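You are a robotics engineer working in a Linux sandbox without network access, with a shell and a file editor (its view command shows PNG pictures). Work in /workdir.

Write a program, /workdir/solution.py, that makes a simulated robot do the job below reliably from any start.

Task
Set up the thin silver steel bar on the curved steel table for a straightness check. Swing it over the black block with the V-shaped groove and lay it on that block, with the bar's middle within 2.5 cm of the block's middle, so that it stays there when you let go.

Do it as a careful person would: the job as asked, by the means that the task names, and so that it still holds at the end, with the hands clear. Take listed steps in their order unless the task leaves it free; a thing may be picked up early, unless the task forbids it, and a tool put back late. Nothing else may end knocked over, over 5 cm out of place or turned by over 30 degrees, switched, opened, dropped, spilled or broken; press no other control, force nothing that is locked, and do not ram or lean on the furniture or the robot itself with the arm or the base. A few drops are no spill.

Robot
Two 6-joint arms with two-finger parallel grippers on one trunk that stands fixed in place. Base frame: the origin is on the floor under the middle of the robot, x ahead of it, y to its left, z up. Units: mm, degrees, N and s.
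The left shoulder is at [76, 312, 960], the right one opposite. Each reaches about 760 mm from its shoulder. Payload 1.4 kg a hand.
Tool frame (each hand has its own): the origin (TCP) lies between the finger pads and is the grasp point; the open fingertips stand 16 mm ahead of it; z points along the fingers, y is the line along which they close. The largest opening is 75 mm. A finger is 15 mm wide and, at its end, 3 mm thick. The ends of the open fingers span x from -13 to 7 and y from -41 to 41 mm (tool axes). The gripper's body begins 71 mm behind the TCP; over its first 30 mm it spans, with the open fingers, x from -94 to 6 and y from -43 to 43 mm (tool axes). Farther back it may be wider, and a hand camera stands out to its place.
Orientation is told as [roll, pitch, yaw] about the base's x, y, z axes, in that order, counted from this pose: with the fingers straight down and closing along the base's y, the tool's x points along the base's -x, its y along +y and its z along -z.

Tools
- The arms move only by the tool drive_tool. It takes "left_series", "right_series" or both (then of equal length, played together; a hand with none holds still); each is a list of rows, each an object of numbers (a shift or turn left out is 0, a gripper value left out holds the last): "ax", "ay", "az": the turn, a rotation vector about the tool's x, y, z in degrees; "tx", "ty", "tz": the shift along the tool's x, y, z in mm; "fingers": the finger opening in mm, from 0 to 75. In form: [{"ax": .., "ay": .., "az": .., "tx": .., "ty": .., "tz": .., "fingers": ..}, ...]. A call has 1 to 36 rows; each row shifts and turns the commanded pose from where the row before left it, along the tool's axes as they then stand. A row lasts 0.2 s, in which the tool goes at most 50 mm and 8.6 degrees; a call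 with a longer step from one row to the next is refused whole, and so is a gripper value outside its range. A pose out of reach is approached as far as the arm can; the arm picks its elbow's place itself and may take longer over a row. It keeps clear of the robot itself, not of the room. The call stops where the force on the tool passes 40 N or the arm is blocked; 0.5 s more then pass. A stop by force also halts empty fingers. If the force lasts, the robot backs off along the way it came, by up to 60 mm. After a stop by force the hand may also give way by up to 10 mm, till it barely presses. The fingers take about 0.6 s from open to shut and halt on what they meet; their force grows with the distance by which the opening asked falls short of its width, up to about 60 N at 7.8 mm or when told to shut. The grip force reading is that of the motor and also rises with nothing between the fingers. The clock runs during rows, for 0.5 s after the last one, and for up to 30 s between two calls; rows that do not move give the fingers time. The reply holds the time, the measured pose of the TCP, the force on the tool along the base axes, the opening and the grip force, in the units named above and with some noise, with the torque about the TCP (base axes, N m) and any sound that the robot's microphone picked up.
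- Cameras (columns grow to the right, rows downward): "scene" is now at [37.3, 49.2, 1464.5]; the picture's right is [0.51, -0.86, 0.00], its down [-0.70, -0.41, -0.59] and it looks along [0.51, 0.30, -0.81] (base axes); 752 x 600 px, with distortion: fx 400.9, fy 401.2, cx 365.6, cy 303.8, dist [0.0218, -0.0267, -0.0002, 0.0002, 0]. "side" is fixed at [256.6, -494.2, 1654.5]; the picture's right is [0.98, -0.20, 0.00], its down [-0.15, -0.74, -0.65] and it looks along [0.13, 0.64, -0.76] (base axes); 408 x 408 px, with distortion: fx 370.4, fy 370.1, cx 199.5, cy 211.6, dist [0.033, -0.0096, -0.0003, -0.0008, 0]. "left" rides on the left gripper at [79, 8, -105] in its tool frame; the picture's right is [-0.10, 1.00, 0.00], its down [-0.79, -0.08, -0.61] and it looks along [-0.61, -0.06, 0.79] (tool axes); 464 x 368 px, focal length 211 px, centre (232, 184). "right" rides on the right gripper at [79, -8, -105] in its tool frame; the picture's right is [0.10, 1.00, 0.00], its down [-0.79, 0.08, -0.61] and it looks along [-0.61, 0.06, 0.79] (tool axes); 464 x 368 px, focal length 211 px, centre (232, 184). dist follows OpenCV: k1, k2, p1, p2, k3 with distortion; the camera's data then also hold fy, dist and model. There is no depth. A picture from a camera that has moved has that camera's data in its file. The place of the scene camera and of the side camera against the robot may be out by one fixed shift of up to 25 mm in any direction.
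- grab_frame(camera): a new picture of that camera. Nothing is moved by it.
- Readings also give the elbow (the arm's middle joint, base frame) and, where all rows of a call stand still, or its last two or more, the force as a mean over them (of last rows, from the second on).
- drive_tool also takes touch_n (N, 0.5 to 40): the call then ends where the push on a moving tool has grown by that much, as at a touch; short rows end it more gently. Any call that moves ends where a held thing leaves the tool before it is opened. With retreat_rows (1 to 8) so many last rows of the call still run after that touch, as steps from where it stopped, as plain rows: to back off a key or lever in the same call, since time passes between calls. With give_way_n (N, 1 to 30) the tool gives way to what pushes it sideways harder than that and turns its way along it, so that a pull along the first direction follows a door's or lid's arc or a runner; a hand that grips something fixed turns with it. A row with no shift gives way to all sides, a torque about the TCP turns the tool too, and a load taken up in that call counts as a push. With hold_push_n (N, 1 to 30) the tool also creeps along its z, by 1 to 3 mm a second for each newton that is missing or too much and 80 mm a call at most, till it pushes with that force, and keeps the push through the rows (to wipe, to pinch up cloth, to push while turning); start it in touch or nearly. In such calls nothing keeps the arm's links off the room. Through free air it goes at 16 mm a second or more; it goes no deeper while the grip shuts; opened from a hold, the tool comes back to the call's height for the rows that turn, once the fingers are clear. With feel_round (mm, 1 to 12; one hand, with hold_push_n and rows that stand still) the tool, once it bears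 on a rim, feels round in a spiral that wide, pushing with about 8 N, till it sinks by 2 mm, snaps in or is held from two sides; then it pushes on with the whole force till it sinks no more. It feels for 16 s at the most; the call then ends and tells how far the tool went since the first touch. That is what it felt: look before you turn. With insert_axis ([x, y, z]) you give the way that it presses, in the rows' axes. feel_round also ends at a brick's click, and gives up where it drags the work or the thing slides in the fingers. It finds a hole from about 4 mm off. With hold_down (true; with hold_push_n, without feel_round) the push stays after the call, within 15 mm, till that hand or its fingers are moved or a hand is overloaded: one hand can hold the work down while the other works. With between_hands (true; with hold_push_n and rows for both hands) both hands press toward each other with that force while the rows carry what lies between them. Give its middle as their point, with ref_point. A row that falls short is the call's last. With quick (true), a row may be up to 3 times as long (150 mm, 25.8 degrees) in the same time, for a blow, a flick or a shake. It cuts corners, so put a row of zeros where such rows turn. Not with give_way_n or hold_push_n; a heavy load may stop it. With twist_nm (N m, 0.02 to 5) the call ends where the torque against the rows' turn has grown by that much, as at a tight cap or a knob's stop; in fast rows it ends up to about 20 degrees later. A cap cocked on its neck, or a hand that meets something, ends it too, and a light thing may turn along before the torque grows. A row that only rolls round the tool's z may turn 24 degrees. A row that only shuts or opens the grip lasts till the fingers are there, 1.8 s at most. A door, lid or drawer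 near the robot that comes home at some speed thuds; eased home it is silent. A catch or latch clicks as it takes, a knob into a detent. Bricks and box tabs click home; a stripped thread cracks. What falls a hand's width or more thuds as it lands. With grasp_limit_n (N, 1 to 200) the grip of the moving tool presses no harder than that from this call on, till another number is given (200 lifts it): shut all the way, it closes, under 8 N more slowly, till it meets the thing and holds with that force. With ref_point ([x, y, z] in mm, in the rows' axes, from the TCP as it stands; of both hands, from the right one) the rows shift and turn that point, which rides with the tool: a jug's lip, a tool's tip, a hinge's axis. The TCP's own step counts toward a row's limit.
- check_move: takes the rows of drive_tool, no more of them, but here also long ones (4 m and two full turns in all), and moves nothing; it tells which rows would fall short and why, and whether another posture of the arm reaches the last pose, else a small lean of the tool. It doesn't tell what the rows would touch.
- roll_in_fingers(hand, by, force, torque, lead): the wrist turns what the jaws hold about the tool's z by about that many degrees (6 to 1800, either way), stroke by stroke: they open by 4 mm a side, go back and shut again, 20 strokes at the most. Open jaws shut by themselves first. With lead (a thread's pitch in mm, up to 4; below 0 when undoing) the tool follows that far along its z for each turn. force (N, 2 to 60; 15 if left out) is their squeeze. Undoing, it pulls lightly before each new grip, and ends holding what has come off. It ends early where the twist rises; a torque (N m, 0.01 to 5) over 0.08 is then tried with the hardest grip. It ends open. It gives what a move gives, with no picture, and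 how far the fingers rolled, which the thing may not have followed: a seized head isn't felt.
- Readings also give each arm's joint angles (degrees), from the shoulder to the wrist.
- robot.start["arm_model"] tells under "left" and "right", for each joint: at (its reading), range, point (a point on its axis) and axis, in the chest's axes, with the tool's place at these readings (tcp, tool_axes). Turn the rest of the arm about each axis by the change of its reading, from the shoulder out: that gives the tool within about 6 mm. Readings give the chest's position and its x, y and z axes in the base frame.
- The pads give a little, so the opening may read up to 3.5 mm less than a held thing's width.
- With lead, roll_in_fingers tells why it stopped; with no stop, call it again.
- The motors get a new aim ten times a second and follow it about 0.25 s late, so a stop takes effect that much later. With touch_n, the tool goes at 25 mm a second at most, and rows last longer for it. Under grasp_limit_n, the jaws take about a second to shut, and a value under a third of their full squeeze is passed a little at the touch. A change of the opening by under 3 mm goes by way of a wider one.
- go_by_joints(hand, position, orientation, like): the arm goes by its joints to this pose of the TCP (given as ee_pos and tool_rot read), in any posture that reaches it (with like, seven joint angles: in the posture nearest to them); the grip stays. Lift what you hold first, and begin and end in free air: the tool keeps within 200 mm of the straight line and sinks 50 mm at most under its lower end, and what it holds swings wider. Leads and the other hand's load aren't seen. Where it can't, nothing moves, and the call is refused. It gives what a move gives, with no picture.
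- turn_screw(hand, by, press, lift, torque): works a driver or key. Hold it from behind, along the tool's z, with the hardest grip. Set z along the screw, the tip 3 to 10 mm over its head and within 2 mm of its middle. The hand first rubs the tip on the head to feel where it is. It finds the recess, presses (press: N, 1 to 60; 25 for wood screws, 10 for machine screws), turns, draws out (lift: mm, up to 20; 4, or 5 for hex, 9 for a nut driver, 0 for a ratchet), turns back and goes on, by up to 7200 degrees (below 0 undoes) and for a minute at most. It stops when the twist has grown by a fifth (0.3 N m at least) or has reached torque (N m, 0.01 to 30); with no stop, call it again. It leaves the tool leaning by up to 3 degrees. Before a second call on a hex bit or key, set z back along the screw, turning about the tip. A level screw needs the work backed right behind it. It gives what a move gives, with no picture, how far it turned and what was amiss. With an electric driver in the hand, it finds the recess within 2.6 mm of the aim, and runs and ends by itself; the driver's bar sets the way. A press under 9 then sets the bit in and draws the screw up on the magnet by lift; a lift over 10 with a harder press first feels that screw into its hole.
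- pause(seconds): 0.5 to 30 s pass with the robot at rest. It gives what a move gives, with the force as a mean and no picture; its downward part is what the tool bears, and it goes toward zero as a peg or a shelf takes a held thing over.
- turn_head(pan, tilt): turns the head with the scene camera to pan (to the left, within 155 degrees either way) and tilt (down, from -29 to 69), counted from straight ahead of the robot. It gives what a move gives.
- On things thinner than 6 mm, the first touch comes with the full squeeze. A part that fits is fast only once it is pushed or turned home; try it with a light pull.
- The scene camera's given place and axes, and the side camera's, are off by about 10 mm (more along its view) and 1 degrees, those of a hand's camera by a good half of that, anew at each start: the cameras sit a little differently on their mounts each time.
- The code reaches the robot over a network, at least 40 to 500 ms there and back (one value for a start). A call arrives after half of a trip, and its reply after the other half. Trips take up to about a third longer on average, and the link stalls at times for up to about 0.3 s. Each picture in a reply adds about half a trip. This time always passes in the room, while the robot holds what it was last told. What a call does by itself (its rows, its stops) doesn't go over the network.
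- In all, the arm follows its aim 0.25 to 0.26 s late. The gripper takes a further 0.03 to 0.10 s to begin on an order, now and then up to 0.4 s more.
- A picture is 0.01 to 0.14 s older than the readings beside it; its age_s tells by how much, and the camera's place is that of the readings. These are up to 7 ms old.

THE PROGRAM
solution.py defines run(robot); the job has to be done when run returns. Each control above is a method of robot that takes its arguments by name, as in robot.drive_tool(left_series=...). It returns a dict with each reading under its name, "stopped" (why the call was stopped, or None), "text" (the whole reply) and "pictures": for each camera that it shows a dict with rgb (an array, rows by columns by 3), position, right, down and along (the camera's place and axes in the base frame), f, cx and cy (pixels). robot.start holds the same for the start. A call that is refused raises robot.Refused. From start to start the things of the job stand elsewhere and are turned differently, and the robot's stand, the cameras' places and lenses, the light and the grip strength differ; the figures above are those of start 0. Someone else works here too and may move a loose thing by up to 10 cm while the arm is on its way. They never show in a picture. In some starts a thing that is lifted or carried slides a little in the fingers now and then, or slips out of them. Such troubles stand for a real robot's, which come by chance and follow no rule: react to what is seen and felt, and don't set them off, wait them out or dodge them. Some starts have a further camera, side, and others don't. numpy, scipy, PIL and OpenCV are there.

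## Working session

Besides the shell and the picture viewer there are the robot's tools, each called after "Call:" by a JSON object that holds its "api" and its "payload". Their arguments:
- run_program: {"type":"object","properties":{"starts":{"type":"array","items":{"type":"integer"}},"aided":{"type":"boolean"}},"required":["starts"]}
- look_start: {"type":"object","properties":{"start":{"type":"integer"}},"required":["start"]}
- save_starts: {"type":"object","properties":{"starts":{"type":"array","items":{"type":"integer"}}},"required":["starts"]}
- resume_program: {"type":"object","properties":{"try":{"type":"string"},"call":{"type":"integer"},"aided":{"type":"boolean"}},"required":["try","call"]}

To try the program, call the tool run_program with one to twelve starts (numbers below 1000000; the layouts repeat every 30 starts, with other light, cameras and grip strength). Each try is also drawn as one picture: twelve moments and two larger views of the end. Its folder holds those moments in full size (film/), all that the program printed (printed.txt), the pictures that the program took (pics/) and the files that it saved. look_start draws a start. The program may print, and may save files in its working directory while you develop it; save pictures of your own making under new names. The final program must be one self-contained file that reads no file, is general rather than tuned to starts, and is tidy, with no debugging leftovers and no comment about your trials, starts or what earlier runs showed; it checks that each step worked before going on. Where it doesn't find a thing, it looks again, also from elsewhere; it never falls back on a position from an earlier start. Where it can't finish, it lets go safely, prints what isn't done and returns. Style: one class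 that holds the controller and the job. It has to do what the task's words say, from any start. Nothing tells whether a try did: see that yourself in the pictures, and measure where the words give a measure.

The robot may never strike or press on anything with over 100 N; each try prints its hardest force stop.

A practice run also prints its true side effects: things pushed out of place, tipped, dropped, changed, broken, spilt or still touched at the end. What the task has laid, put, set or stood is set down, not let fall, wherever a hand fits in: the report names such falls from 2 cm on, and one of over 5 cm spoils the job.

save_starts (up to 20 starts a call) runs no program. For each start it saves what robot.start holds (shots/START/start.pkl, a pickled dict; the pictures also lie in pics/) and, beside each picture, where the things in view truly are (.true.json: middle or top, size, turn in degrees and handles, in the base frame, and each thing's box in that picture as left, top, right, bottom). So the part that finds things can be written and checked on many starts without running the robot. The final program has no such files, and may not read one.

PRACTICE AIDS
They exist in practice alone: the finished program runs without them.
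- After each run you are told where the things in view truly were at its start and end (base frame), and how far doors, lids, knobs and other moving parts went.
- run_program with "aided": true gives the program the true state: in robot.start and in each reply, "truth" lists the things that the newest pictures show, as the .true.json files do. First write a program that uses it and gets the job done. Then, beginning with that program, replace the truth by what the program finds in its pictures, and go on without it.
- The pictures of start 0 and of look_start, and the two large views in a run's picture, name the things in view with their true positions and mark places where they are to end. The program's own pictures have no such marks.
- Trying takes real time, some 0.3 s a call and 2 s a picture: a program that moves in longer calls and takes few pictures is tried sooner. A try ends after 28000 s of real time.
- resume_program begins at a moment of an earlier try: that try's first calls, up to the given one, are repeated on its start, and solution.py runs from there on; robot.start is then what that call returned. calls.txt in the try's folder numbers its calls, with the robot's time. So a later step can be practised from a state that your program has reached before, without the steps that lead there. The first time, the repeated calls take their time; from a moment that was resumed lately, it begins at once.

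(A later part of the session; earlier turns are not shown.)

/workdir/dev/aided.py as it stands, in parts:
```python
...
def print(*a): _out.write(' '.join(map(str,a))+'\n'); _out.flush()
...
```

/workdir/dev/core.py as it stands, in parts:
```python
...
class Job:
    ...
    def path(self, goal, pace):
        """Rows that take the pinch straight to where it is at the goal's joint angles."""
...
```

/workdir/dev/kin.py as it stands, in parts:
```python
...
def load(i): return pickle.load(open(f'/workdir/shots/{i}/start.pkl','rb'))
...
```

View /workdir/runs/010_start77/sheet0.png

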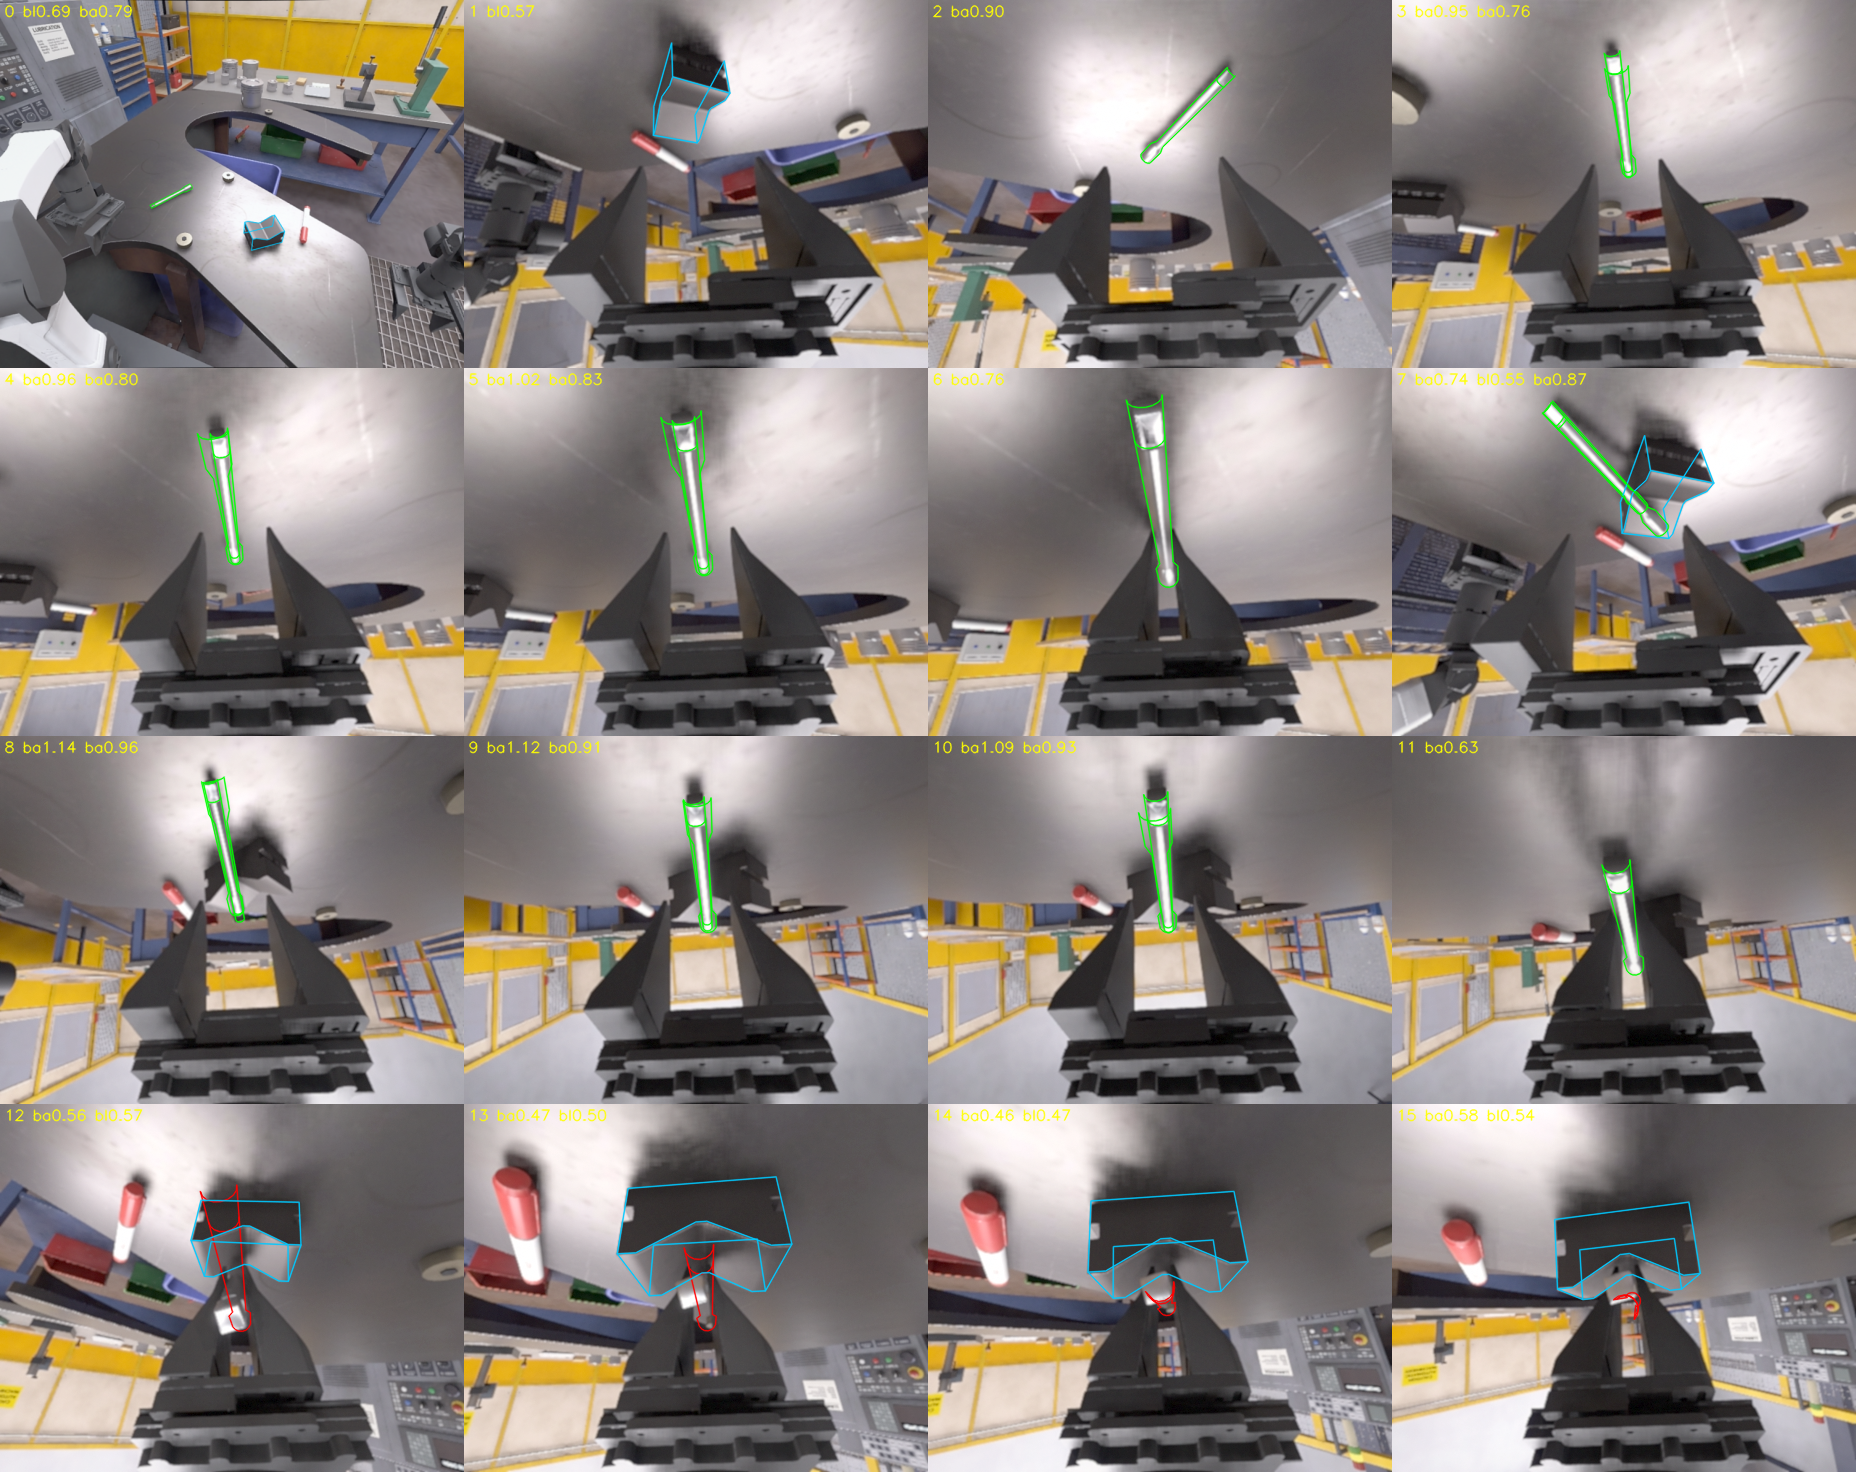

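```bash
cd /workdir; for s in 64 73 76; do echo "=========== $s"; awk '/FAULT/{f=1} f' runs/010_start$s/trace.txt | grep -E "VIEW|< pick|plan_grasp \(|< press|< follow_block|< bar_is_laid|< lay|> put_back" | cut -c1-130 | head -44; done
```

```text
=========== 64
    > put_back
  < lay False 
    VIEW 7 left call 23 t None | T bar [533 63 982] 26 86 block [535 66 969] 207
  < plan_grasp (array([1., 0., 0.]), 30, np.float64(-48.40356344335845), 42) 
      VIEW 8 left call 26 t None | T bar [533 63 982] 26 86 block [535 66 969] 207
      VIEW 9 left call 28 t None | T bar [533 63 982] 26 86 block [535 66 969] 207
      VIEW 10 left call 30 t None | T bar [533 63 982] 26 86 block [535 66 969] 207
      < press False [473 32 979][6 -6 3]
    VIEW 11 left call 35 t None | T bar [533 63 982] 26 88 block [535 66 969] 207
  < pick True held [-39 0 7] pitch 30 gap 10.2
        VIEW 12 left call 38 t None | T bar [538 61 1045] 27 81 block [535 66 969] 207
      < follow_block True held [-40 -0 9] pitch 31 gap 10.2 err [-27 -4 70]
        VIEW 13 left call 40 t None | T bar [558 75 1002] 27 86 block [535 66 969] 207
      < follow_block True held [-41 0 9] pitch 31 gap 10.2 err [-1 0 27]
      < press True [500 42 989][4 -5 4]
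        VIEW 14 left call 43 t None | T bar [559 74 993] 27 86 block [535 66 969] 207
      < follow_block True held [-47 -0 12] pitch 32 gap 10.2 err [6 -1 18]
    VIEW 15 left call 46 t None | T bar [558 76 1053] 27 79 block [535 66 969] 207
        VIEW 16 left call 48 t None | T bar [529 64 1030] 28 82 block [535 66 969] 207
      < follow_block True held [-41 0 10] pitch 32 gap 10.2 err [-32 3 55]
        VIEW 17 left call 50 t None | T bar [553 73 1014] 28 85 block [535 66 969] 207
      < follow_block True held [-41 0 10] pitch 31 gap 10.2 err [-5 0 38]
      < press True [498 39 979][4 -5 3]
        VIEW 18 left call 53 t None | T bar [556 72 983] 28 86 block [535 66 969] 207
      < follow_block True held [-42 0 10] pitch 31 gap 10.2 err [-3 -2 6]
  < lay True 
    VIEW 19 left call 58 t None | T bar [569 81 980] 30 54 block [535 66 969] 207
    VIEW 20 left call 60 t None | T bar [569 81 980] 30 54 block [535 66 969] 207
  < bar_is_laid False 
    VIEW 21 left call 62 t None | T bar [569 81 980] 30 54 block [535 66 969] 207
    VIEW 22 left call 64 t None | T bar [569 81 980] 30 54 block [535 66 969] 207
    VIEW 23 left call 66 t None | T bar [569 81 980] 30 54 block [535 66 969] 207
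  < plan_grasp (array([ 1.,  1., -0.]), 38, np.float64(11.596436556641548), 42) 
      VIEW 24 left call 69 t None | T bar [569 81 980] 30 54 block [535 66 969] 207
  < pick False 
    VIEW 25 left call 72 t None | T bar [569 81 980] 30 54 block [535 66 969] 207
  < plan_grasp (array([1., 1., 0.]), 30, np.float64(11.596436556641548), 42) 
      VIEW 26 left call 75 t None | T bar [569 81 980] 30 54 block [535 66 969] 207
  < pick False 
    VIEW 27 left call 78 t None | T bar [569 81 980] 30 54 block [535 66 969] 207
  < plan_grasp (array([-0., -1., -0.]), 34, np.float64(-12.403563443358452), 42) 
      VIEW 28 left call 81 t None | T bar [569 81 980] 30 54 block [535 66 969] 207
      VIEW 29 left call 83 t None | T bar [569 81 980] 30 54 block [535 66 969] 207
  < pick False 
=========== 73
    > put_back
  < lay False 
    VIEW 12 left call 40 t None | T bar [453 129 970] 39 94 block [504 176 969] 47
  < plan_grasp (array([1., 0., 0.]), 25, np.float64(-6.9513083272058465), 42) 
      VIEW 13 left call 43 t None | T bar [453 129 970] 39 94 block [504 176 969] 47
      VIEW 14 left call 45 t None | T bar [453 129 970] 39 94 block [504 176 969] 47
  < pick False 
    VIEW 15 left call 49 t None | T bar [453 129 970] 39 94 block [504 176 969] 47
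  < plan_grasp (array([1., 1., 0.]), 25, np.float64(-6.9513083272058465), 42) 
      VIEW 16 left call 52 t None | T bar [453 129 970] 39 94 block [504 176 969] 47
      VIEW 17 left call 54 t None | T bar [453 129 970] 39 94 block [504 176 969] 47
      VIEW 18 left call 56 t None | T bar [453 129 970] 39 94 block [504 176 969] 47
      < press False [446 115 971][3 -3 1]
    VIEW 19 left call 62 t None | T bar [453 128 970] 40 95 block [504 176 969] 47
  < pick True held [-13 0 -1] pitch 25 gap 10.0
        VIEW 20 left call 65 t None | T bar [490 153 1049] 48 83 block [504 176 969] 47
      < follow_block True held [-14 -0 1] pitch 25 gap 10.0 err [-22 -2 69]
        VIEW 21 left call 67 t None | T bar [500 165 1011] 47 91 block [504 176 969] 47
      < follow_block True held [-14 -0 0] pitch 30 gap 10.0 err [-6 -2 31]
      < press True [496 155 999][4 -2 5]
        VIEW 22 left call 70 t None | T bar [501 165 997] 47 91 block [504 176 969] 47
      < follow_block True held [-12 -0 -3] pitch 31 gap 10.0 err [-8 -3 20]
    VIEW 23 left call 73 t None | T bar [501 165 1047] 46 89 block [504 176 969] 47
        VIEW 24 left call 75 t None | T bar [492 159 1037] 48 93 block [504 176 969] 47
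      < follow_block True held [-15 -0 -3] pitch 28 gap 10.0 err [-16 1 61]
        VIEW 25 left call 77 t None | T bar [500 167 1010] 49 97 block [504 176 969] 47
      < follow_block True held [-10 -0 -5] pitch 31 gap 10.0 err [-10 0 34]
        VIEW 26 left call 79 t None | T bar [506 173 1002] 50 99 block [504 176 969] 47
      < follow_block True held [-6 -0 -7] pitch 35 gap 10.0 err [-6 -1 24]
      < press True [500 163 997][-4 1 1]
        VIEW 27 left call 82 t None | T bar [506 174 997] 49 99 block [504 176 969] 47
      < follow_block True held [-7 -0 -5] pitch 35 gap 10.0 err [-4 -1 19]
    VIEW 28 left call 85 t None | T bar [505 173 1044] 49 93 block [504 176 969] 47
        VIEW 29 left call 87 t None | T bar [492 160 1040] 48 95 block [504 176 969] 47
      < follow_block True held [-8 -0 -5] pitch 33 gap 10.3 err [-22 3 62]
        VIEW 30 left call 89 t None | T bar [504 171 1014] 49 100 block [504 176 969] 47
      < follow_block True held [-16 -0 -4] pitch 29 gap 10.3 err [2 -1 40]
      < press True [501 162 1000][3 -2 3]
        VIEW 31 left call 92 t None | T bar [506 171 998] 49 99 block [504 176 969] 47
      < follow_block True held [-15 -0 -4] pitch 29 gap 10.3 err [2 -2 25]
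    VIEW 32 left call 94 t None | T bar [507 171 1033] 49 96 block [504 176 969] 47
        VIEW 33 left call 96 t None | T bar [488 158 1032] 49 95 block [504 176 969] 47
      < follow_block True held [-18 -0 -6] pitch 26 gap 10.3 err [-16 4 61]
        VIEW 34 left call 98 t None | T bar [496 163 1010] 48 98 block [504 176 969] 47
=========== 76
    > put_back
  < lay False 
    VIEW 7 left call 24 t None | T bar [520 247 969] -99 151 block [510 172 969] 268
    VIEW 8 left call 26 t None | T bar [520 247 969] -99 151 block [510 172 969] 268
    VIEW 9 left call 28 t None | T bar [520 247 969] -99 151 block [510 172 969] 268
  < plan_grasp (array([ 0.,  1., -0.]), 18, np.float64(-8.532366263748811), 42) 
      VIEW 10 left call 31 t None | T bar [520 247 969] -99 151 block [510 172 969] 268
  < pick False 
    VIEW 11 left call 34 t None | T bar [520 247 969] -99 151 block [510 172 969] 268
    VIEW 12 left call 36 t None | T bar [520 247 969] -99 151 block [510 172 969] 268
    VIEW 13 left call 38 t None | T bar [520 247 969] -99 151 block [510 172 969] 268
  < plan_grasp (array([ 0.,  1., -0.]), 25, np.float64(-8.532366263748811), 42) 
      VIEW 14 left call 41 t None | T bar [520 247 969] -99 151 block [510 172 969] 268
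      VIEW 15 left call 43 t None | T bar [520 247 969] -99 151 block [510 172 969] 268
      VIEW 16 left call 45 t None | T bar [520 247 969] -99 151 block [510 172 969] 268
      < press False [513 231 985][8 0 4]
    VIEW 17 left call 50 t None | T bar [524 246 970] -109 146 block [510 172 969] 268
  < pick True held [-5 0 -10] pitch 28 gap 10.2
        VIEW 18 left call 53 t None | T bar [518 176 1018] 86 172 block [510 172 969] 268
      < follow_block True held [-6 0 -11] pitch 28 gap 10.2 err [-29 0 56]
        VIEW 19 left call 55 t None | T bar [511 153 1001] 85 172 block [510 172 969] 268
      < follow_block True held [-5 0 -12] pitch 29 gap 10.2 err [-8 -4 39]
        VIEW 20 left call 57 t None | T bar [512 151 994] 85 172 block [510 172 969] 268
      < follow_block True held [-5 0 -12] pitch 29 gap 10.2 err [-5 -2 32]
      < press True [512 173 996][2 2 8]
        VIEW 21 left call 59 t None | T bar [511 153 991] 86 172 block [510 172 969] 268
      < follow_block True held [-4 0 -12] pitch 30 gap 10.2 err [-7 -3 28]
    VIEW 22 left call 62 t None | T bar [509 149 1029] 85 173 block [510 172 969] 268
        VIEW 23 left call 64 t None | T bar [514 168 1028] 84 172 block [510 172 969] 268
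      < follow_block True held [2 -0 -14] pitch 27 gap 10.2 err [-30 -3 64]
        VIEW 24 left call 66 t None | T bar [513 145 999] 87 174 block [510 172 969] 268
      < follow_block True held [3 0 -14] pitch 28 gap 10.2 err [-7 -2 36]
      < press True [515 166 999][4 0 6]
        VIEW 25 left call 69 t None | T bar [514 145 993] 87 175 block [510 172 969] 268
      < follow_block True held [1 0 -13] pitch 28 gap 10.2 err [-5 -0 30]
    VIEW 26 left call 72 t None | T bar [514 145 1026] 87 175 block [510 172 969] 268
        VIEW 27 left call 74 t None | T bar [513 162 1025] 85 174 block [510 172 969] 268
      < follow_block True held [3 -0 -15] pitch 28 gap 10.2 err [-24 -4 62]
        VIEW 28 left call 76 t None | T bar [511 144 1001] 85 173 block [510 172 969] 268
      < follow_block True held [5 0 -18] pitch 29 gap 10.2 err [-10 -3 40]
        VIEW 29 left call 78 t None | T bar [511 142 993] 86 173 block [510 172 969] 268
      < follow_block True held [4 -0 -16] pitch 29 gap 10.2 err [-5 -2 31]
      < press True [513 162 997][3 1 6]
        VIEW 30 left call 80 t None | T bar [512 141 990] 87 176 block [510 172 969] 268
```

View /workdir/runs/010_start78/sheet0.png

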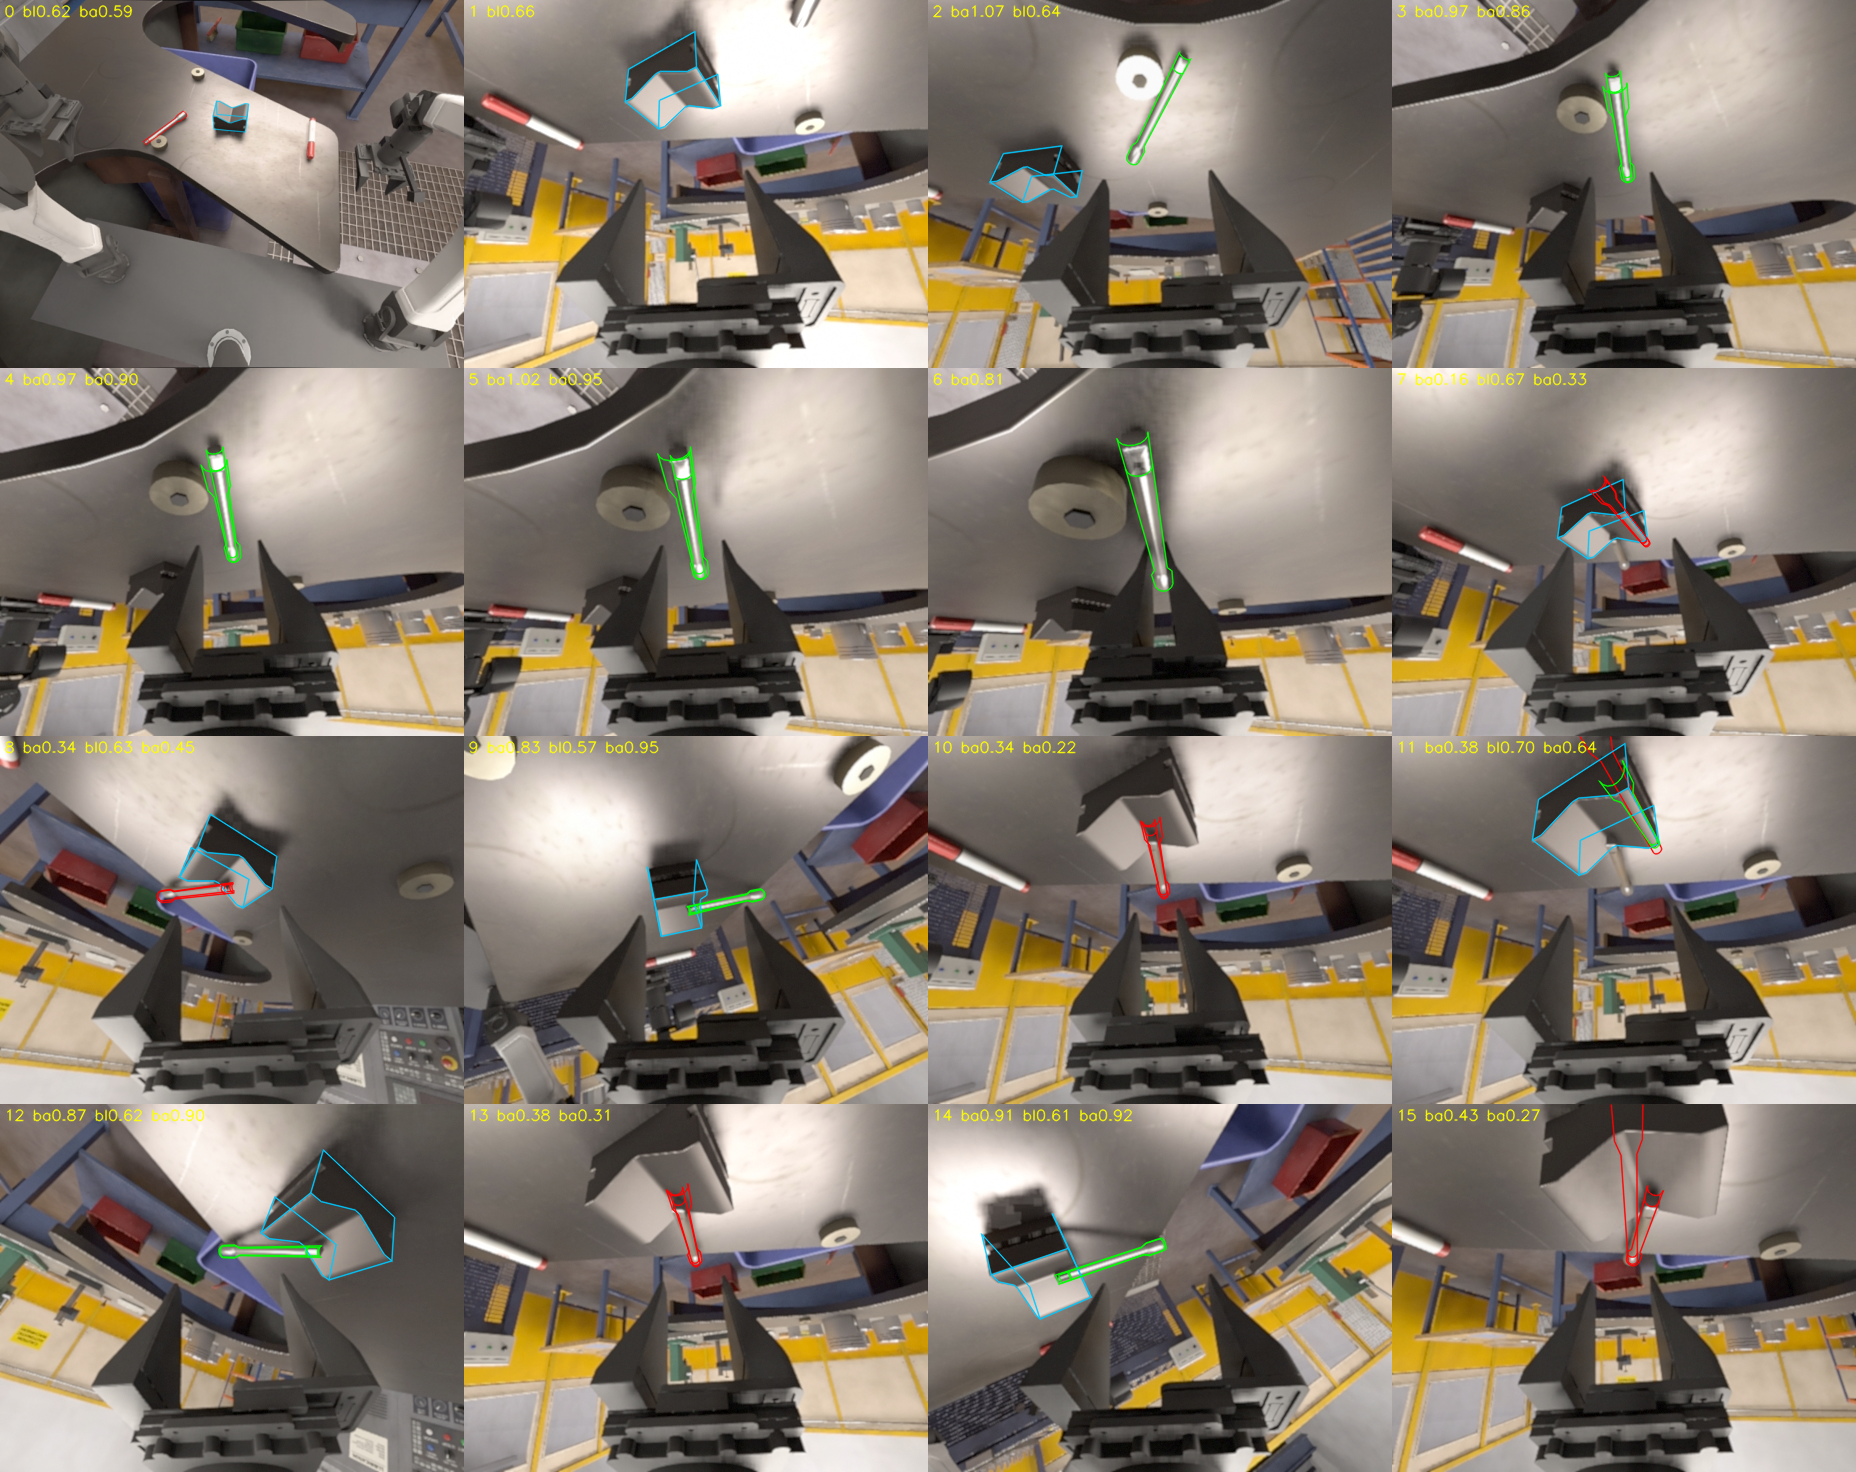

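```bash
cd /workdir; python3 - <<'E'
import glob,re,pickle,numpy as np
for d in sorted(glob.glob('runs/00[789]*')+glob.glob('runs/010*')):
    t=open(d+'/trace.txt').read()
    for m in re.finditer(r'< pick True held \[(.*?)\] pitch (\S+) gap (\S+)\n(.*?)(?=< lay|\Z)',t,re.S):
        f=re.findall(r'fit bar \(\d, 1.2[^)]*\) (\S+)[^\n]*\n[^\n]*\n\s+< follow_block \w+ held \[(.*?)\] pitch (\S+)',m.group(4))
        if not f: continue
        x,_,z=map(float,m.group(1).split());p=float(m.group(2))
        lever=-x/np.cos(np.radians(p))+16*np.sign(p)
        print(d[5:],'lever %4.0f depth %3.0f pitch %3.0f gap %s ->'%(lever,z+x*np.tan(np.radians(p)),p,m.group(3)),' '.join('%s(%s)'%(a[2],a[0]) for a in f[:4]))
E
python3 -c "
import sys;sys.path.insert(0,'dev')
from kin import load
m=load(0)['arm_model']['left'];print(m['range'],m['at'])"
```

```text
007_start32 lever    8 depth   2 pitch  29 gap 9.9 -> 31(0.79) 33(0.83) 32(0.83) 32(0.84)
007_start33 lever   14 depth   3 pitch  33 gap 9.9 -> 34(0.69) 35(0.64) 34(0.77)
007_start34 lever    4 depth   3 pitch  27 gap 10.0 -> 27(0.82) 27(0.85) 27(0.84) 27(0.85)
007_start35 lever    8 depth  -0 pitch  38 gap 10.1 -> 38(0.70) 39(0.75) 38(0.76) 37(0.77)
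007_start36 lever   10 depth  -1 pitch  20 gap 10.0 -> 21(0.77) 25(0.80) 22(0.91) 22(0.91)
007_start37 lever    1 depth   5 pitch  30 gap 10.2 -> 31(0.75) 31(0.74) 32(0.76)
007_start37 lever  -21 depth  -1 pitch -11 gap 9.3 -> -12(0.44) -11(0.57) -10(0.58) -9(0.59)
007_start37 lever    2 depth   4 pitch  37 gap 10.2 -> 36(0.77) 35(0.82) 35(0.80) 35(0.84)
007_start37 lever  -28 depth -15 pitch -27 gap 8.4 -> -28(0.64) -28(0.61) -32(0.60) -32(0.60)
007_start37 lever  -37 depth -21 pitch -36 gap 10.2 -> -39(0.58) -41(0.62) -41(0.62) -41(0.63)
007_start38 lever   -2 depth   4 pitch  26 gap 10.1 -> 26(0.81) 27(0.83) 26(0.89)
007_start39 lever    5 depth   3 pitch  24 gap 9.8 -> 24(0.63) 23(0.62) 23(0.63) 23(0.60)
007_start39 lever    3 depth   3 pitch  23 gap 9.8 -> 23(0.63) 23(0.64) 23(0.63) 23(0.63)
007_start39 lever  -11 depth   6 pitch -22 gap 9.7 -> -22(0.45) -20(0.43) -18(0.44) -18(0.40)
007_start39 lever  -10 depth   4 pitch -26 gap 10.2 -> -25(0.47) -24(0.51) -21(0.51)
007_start40 lever    1 depth   5 pitch  27 gap 9.9 -> 27(0.89) 26(0.87) 27(0.87)
007_start41 lever   -9 depth   3 pitch  37 gap 10.0 -> 37(0.82) 37(0.85) 37(0.92)
007_start42 lever  -21 depth  -3 pitch -29 gap 10.0 -> -23(0.59) -27(0.61) -23(0.67)
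007_start43 lever    2 depth   3 pitch  28 gap 10.1 -> 22(0.62) 27(0.57) 28(0.64) 27(0.65)
008_start37 lever   16 depth   3 pitch  29 gap 9.8 -> 29(0.88) 26(0.80) 29(0.82) 29(0.82)
008_start39 lever   14 depth   1 pitch  24 gap 10.2 -> 25(0.59) 24(0.61) 25(0.65)
008_start43 lever   19 depth   3 pitch  24 gap 9.9 -> 23(0.74) 23(0.74) 24(0.74) 24(0.74)
008_start44 lever   16 depth  -2 pitch  23 gap 9.8 -> 30(0.64) 30(0.77) 30(0.82) 29(0.81)
008_start45 lever   18 depth   0 pitch  22 gap 9.9 -> 19(0.69) 26(0.65) 29(0.83) 29(0.84)
008_start46 lever   20 depth   1 pitch  27 gap 9.9 -> 27(0.80) 27(0.80) 27(0.78)
008_start47 lever    3 depth   2 pitch  24 gap 10.0 -> 24(0.86) 25(0.85) 25(0.81) 25(0.82)
008_start48 lever   20 depth  -2 pitch  26 gap 10.0 -> 25(0.85) 25(0.80) 22(0.87)
008_start49 lever   12 depth   5 pitch  23 gap 10.3 -> 22(0.80) 22(0.83) 22(0.89)
008_start60 lever   13 depth   3 pitch  23 gap 9.9 -> 22(0.85) 22(0.80) 22(0.86)
008_start61 lever   22 depth  -0 pitch  39 gap 10.2 -> 39(0.74) 39(0.76) 38(0.81)
008_start62 lever   11 depth  -1 pitch  29 gap 9.8 -> 33(0.75) 32(0.83) 32(0.91)
009_start63 lever   25 depth   2 pitch  29 gap 10.1 -> 34(0.61) 34(0.70) 31(0.76)
009_start64 lever    5 depth   1 pitch  32 gap 9.7 -> 30(0.47) 30(0.54) 30(0.56) 25(0.56)
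009_start64 lever   15 depth   5 pitch  39 gap 9.8 -> 40(0.62) 40(0.64) 40(0.79)
009_start65 lever   37 depth  -3 pitch  39 gap 10.1 -> 41(0.62) 38(0.57) 40(0.65)
009_start66 lever   20 depth  -2 pitch  25 gap 10.1 -> 24(0.81) 24(0.84) 24(0.81)
009_start67 lever   44 depth   0 pitch  18 gap 9.8 -> 18(0.75) 18(0.75) 19(0.66)
009_start69 lever   21 depth   1 pitch  21 gap 10.5 -> 21(0.63) 21(0.64) 20(0.64)
009_start70 lever   25 depth   1 pitch  23 gap 10.1 -> 21(0.83) 21(0.79) 21(0.77)
009_start71 lever  -22 depth   7 pitch  40 gap 10.0 -> 42(0.71) 43(0.70) 40(0.70) 45(0.74)
009_start72 lever   20 depth   0 pitch  25 gap 10.3 -> 27(0.83) 27(0.86) 28(0.88)
010_start64 lever   61 depth -16 pitch  30 gap 10.2 -> 31(0.61) 31(0.70) 32(0.69) 32(0.61)
010_start73 lever   30 depth  -7 pitch  25 gap 10.0 -> 25(0.58) 30(0.54) 31(0.59) 28(0.53)
010_start73 lever  -12 depth   1 pitch -25 gap 10.4 -> -25(0.38) -24(0.50) -25(0.51) -25(0.50)
010_start75 lever   31 depth  11 pitch  21 gap 9.9 -> 21(0.77) 22(0.77) 22(0.80)
010_start76 lever   22 depth -13 pitch  28 gap 10.2 -> 28(0.71) 29(0.72) 29(0.72) 30(0.70)
010_start76 lever   -4 depth   2 pitch -31 gap 10.2 -> -26(0.51) -24(0.53) -24(0.46) -26(0.48)
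010_start76 lever   11 depth  16 pitch -40 gap 10.5 -> -40(0.60) -41(0.62) -41(0.61) -41(0.61)
010_start77 lever   39 depth -13 pitch  25 gap 10.2 -> 28(0.56) 33(0.47) 44(0.46) 50(0.58)
010_start77 lever   27 depth -12 pitch  28 gap 9.9 -> 29(0.62) 30(0.70) 31(0.72) 33(0.63)
010_start77 lever   32 depth -12 pitch  27 gap 9.6 -> 28(0.68) 27(0.72) 28(0.71) 29(0.68)
010_start77 lever   33 depth -11 pitch  26 gap 9.7 -> 26(0.70) 26(0.74) 27(0.75) 28(0.67)
010_start77 lever   26 depth  -5 pitch  26 gap 10.0 -> 25(0.77) 24(0.73) 23(0.73) 26(0.69)
010_start77 lever   30 depth -14 pitch  24 gap 10.1 -> 31(0.50) 34(0.62) 34(0.67) 43(0.52)
010_start79 lever   -9 depth   1 pitch  17 gap 10.2 -> 18(0.81) 18(0.84) 18(0.84)
010_start90 lever   14 depth   2 pitch  22 gap 9.9 -> 18(0.87) 22(0.83) 22(0.86)
010_start91 lever   38 depth   1 pitch  42 gap 9.9 -> 41(0.63) 41(0.64)
[[-148.0, 173.0], [-88.0, 118.0], [0.0, 0.0], [2.0, 175.0], [-88.0, 88.0], [2.0, 178.0], [-118.0, 118.0]] [-36.2, 1.37, 0.0, 90.74, 87.54, 90.39, -35.92]
```

```bash
cd /workdir; awk '/FAULT/{f=1} f' runs/010_start73/trace.txt | grep -E "VIEW|< pick|plan_grasp \(|< press|< follow_block|< bar_is_laid|< lay|> put_back|STOP|move" | cut -c1-130 | sed -n '75,125p'; python3 - <<'E'
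import pickle
st,calls=pickle.load(open('/workdir/runs/010_start73/calls.pkl','rb'))
last=None
for i,(n,kw,rep) in enumerate(calls):
    for t in rep.get('truth') or []:
        if t['name']=='marker pen' and (last is None or abs(t['centre'][0]-last[0])+abs(t['centre'][1]-last[1])>2): print(i+1,t['centre']);last=t['centre']
E
```

```text
          fit block (15, 15, 15, 5, 5, 6) 0.41 [506 171 987] yaw 47 pitch 1 moved [-2 -0 -0] 1.1s
      < follow_block True held [-6 -0 -7] pitch 35 gap 10.0 err [-6 -1 24]
      < press True [500 163 997][-4 1 1]
        VIEW 27 left call 82 t None | T bar [506 174 997] 49 99 block [504 176 969] 47
          fit bar (9, 1.2, 2, 0, 3.5, 0.7) 0.56 [502 166 1006] yaw 46 pitch -2 moved [2 -0 -0] 1.1s
          fit block (15, 15, 15, 5, 5, 6) 0.43 [506 171 987] yaw 46 pitch 1 moved [0 0 -0] 1.7s
      < follow_block True held [-7 -0 -5] pitch 35 gap 10.0 err [-4 -1 19]
    move [500 163 1047] err [-0 1 1] [-4 -5 -0] q [23 28 54 75 118 67] calls 2 True
    VIEW 28 left call 85 t None | T bar [505 173 1044] 49 93 block [504 176 969] 47
      fit block (15, 15, 15, 5, 5, 6) 0.46 [508 172 990] yaw 46 pitch 1 moved [1 -1 4] 1.8s
      fit block (75, 75, 18, 4, 4, 50) 0.46 [507 172 991] yaw 46 pitch 1 moved [1 -1 4] 6.2s
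      move [486 150 1042] err [-0 -1 1] [-5 -5 -1] q [27 27 58 75 122 69] calls 1 True
        VIEW 29 left call 87 t None | T bar [492 160 1040] 48 95 block [504 176 969] 47
          fit bar (9, 1.2, 2, 0, 3.5, 0.7) 0.54 [488 151 1051] yaw 45 pitch 2 moved [-0 -1 0] 1.8s
          fit block (15, 15, 15, 5, 5, 6) 0.43 [507 169 990] yaw 47 pitch 1 moved [-3 -1 -1] 1.3s
      < follow_block True held [-8 -0 -5] pitch 33 gap 10.3 err [-22 3 62]
      move [501 162 1009] err [-2 -0 7] [-3 -3 0] q [25 31 57 75 122 69] calls 1 True
        VIEW 30 left call 89 t None | T bar [504 171 1014] 49 100 block [504 176 969] 47
          fit bar (9, 1.2, 2, 0, 3.5, 0.7) 0.52 [506 170 1028] yaw 48 pitch 6 moved [8 -1 3] 1.2s
          fit block (15, 15, 15, 5, 5, 6) 0.41 [507 173 988] yaw 47 pitch 1 moved [3 2 -2] 1.8s
      < follow_block True held [-16 -0 -4] pitch 29 gap 10.3 err [2 -1 40]
      < press True [501 162 1000][3 -2 3]
        VIEW 31 left call 92 t None | T bar [506 171 998] 49 99 block [504 176 969] 47
          fit bar (9, 1.2, 2, 0, 3.5, 0.7) 0.56 [507 169 1012] yaw 48 pitch 6 moved [-1 -1 0] 1.2s
          fit block (15, 15, 15, 5, 5, 6) 0.42 [506 172 987] yaw 47 pitch 0 moved [-1 0 -0] 1.9s
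      < follow_block True held [-15 -0 -4] pitch 29 gap 10.3 err [2 -2 25]
    move [501 162 1047] err [1 0 -10] [-2 -2 -0] q [24 30 56 74 121 68] calls 1 True
    VIEW 32 left call 94 t None | T bar [507 171 1033] 49 96 block [504 176 969] 47
      fit block (15, 15, 15, 5, 5, 6) 0.44 [507 172 989] yaw 47 pitch 1 moved [1 -1 2] 1.4s
      fit block (75, 75, 18, 4, 4, 50) 0.44 [507 172 989] yaw 46 pitch 0 moved [1 -0 2] 4.8s
      move [480 144 1038] err [2 3 -2] [-5 -7 0] q [25 27 59 75 117 70] calls 1 True
        VIEW 33 left call 96 t None | T bar [488 158 1032] 49 95 block [504 176 969] 47
          fit bar (9, 1.2, 2, 0, 3.5, 0.7) 0.52 [490 157 1050] yaw 48 pitch 4 moved [2 -0 2] 1.2s
          fit block (15, 15, 15, 5, 5, 6) 0.39 [507 169 989] yaw 46 pitch 2 moved [-2 -2 -0] 3.2s
      < follow_block True held [-18 -0 -6] pitch 26 gap 10.3 err [-16 4 61]
      move [494 155 1004] err [-3 -2 9] [-4 -5 0] q [23 30 58 74 115 68] calls 1 True
        VIEW 34 left call 98 t None | T bar [496 163 1010] 48 98 block [504 176 969] 47
          fit bar (9, 1.2, 2, 0, 3.5, 0.7) 0.44 [502 165 1030] yaw 47 pitch 7 moved [2 -2 4] 1.3s
          fit block (15, 15, 15, 5, 5, 6) 0.40 [508 173 987] yaw 46 pitch 2 moved [2 2 -2] 1.5s
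      < follow_block True held [-22 -0 -8] pitch 21 gap 10.3 err [-6 0 43]
      < press True [492 153 999][3 -3 6]
        VIEW 35 left call 101 t None | T bar [497 163 997] 48 97 block [504 176 969] 47
          fit bar (9, 1.2, 2, 0, 3.5, 0.7) 0.53 [500 163 1016] yaw 48 pitch 13 moved [-2 -1 0] 1.4s
          fit block (15, 15, 15, 5, 5, 6) 0.43 [507 172 987] yaw 47 pitch 1 moved [-1 0 0] 3.3s
      < follow_block True held [-20 -0 -9] pitch 16 gap 10.3 err [-8 -1 29]
    move [492 153 1047] err [1 -1 -14] [-2 -2 -0] q [23 28 56 74 113 67] calls 1 True
    VIEW 36 left call 103 t None | T bar [499 161 1030] 48 94 block [504 176 969] 47
      fit block (15, 15, 15, 5, 5, 6) 0.40 [507 172 990] yaw 46 pitch 1 moved [-0 -1 3] 2.0s
      fit block (75, 75, 18, 4, 4, 50) 0.40 [507 172 990] yaw 46 pitch 1 moved [0 -1 2] 8.3s
      move [477 140 1035] err [-0 0 -1] [-9 -10 -0] q [20 26 59 75 101 66] calls 1 True
        VIEW 37 left call 105 t None | T bar [482 150 1029] 45 91 block [504 176 969] 47
1 [480.0, 87.0, 954.0]
61 [483.0, 73.0, 955.0]
139 [503.0, 49.0, 953.0]
```

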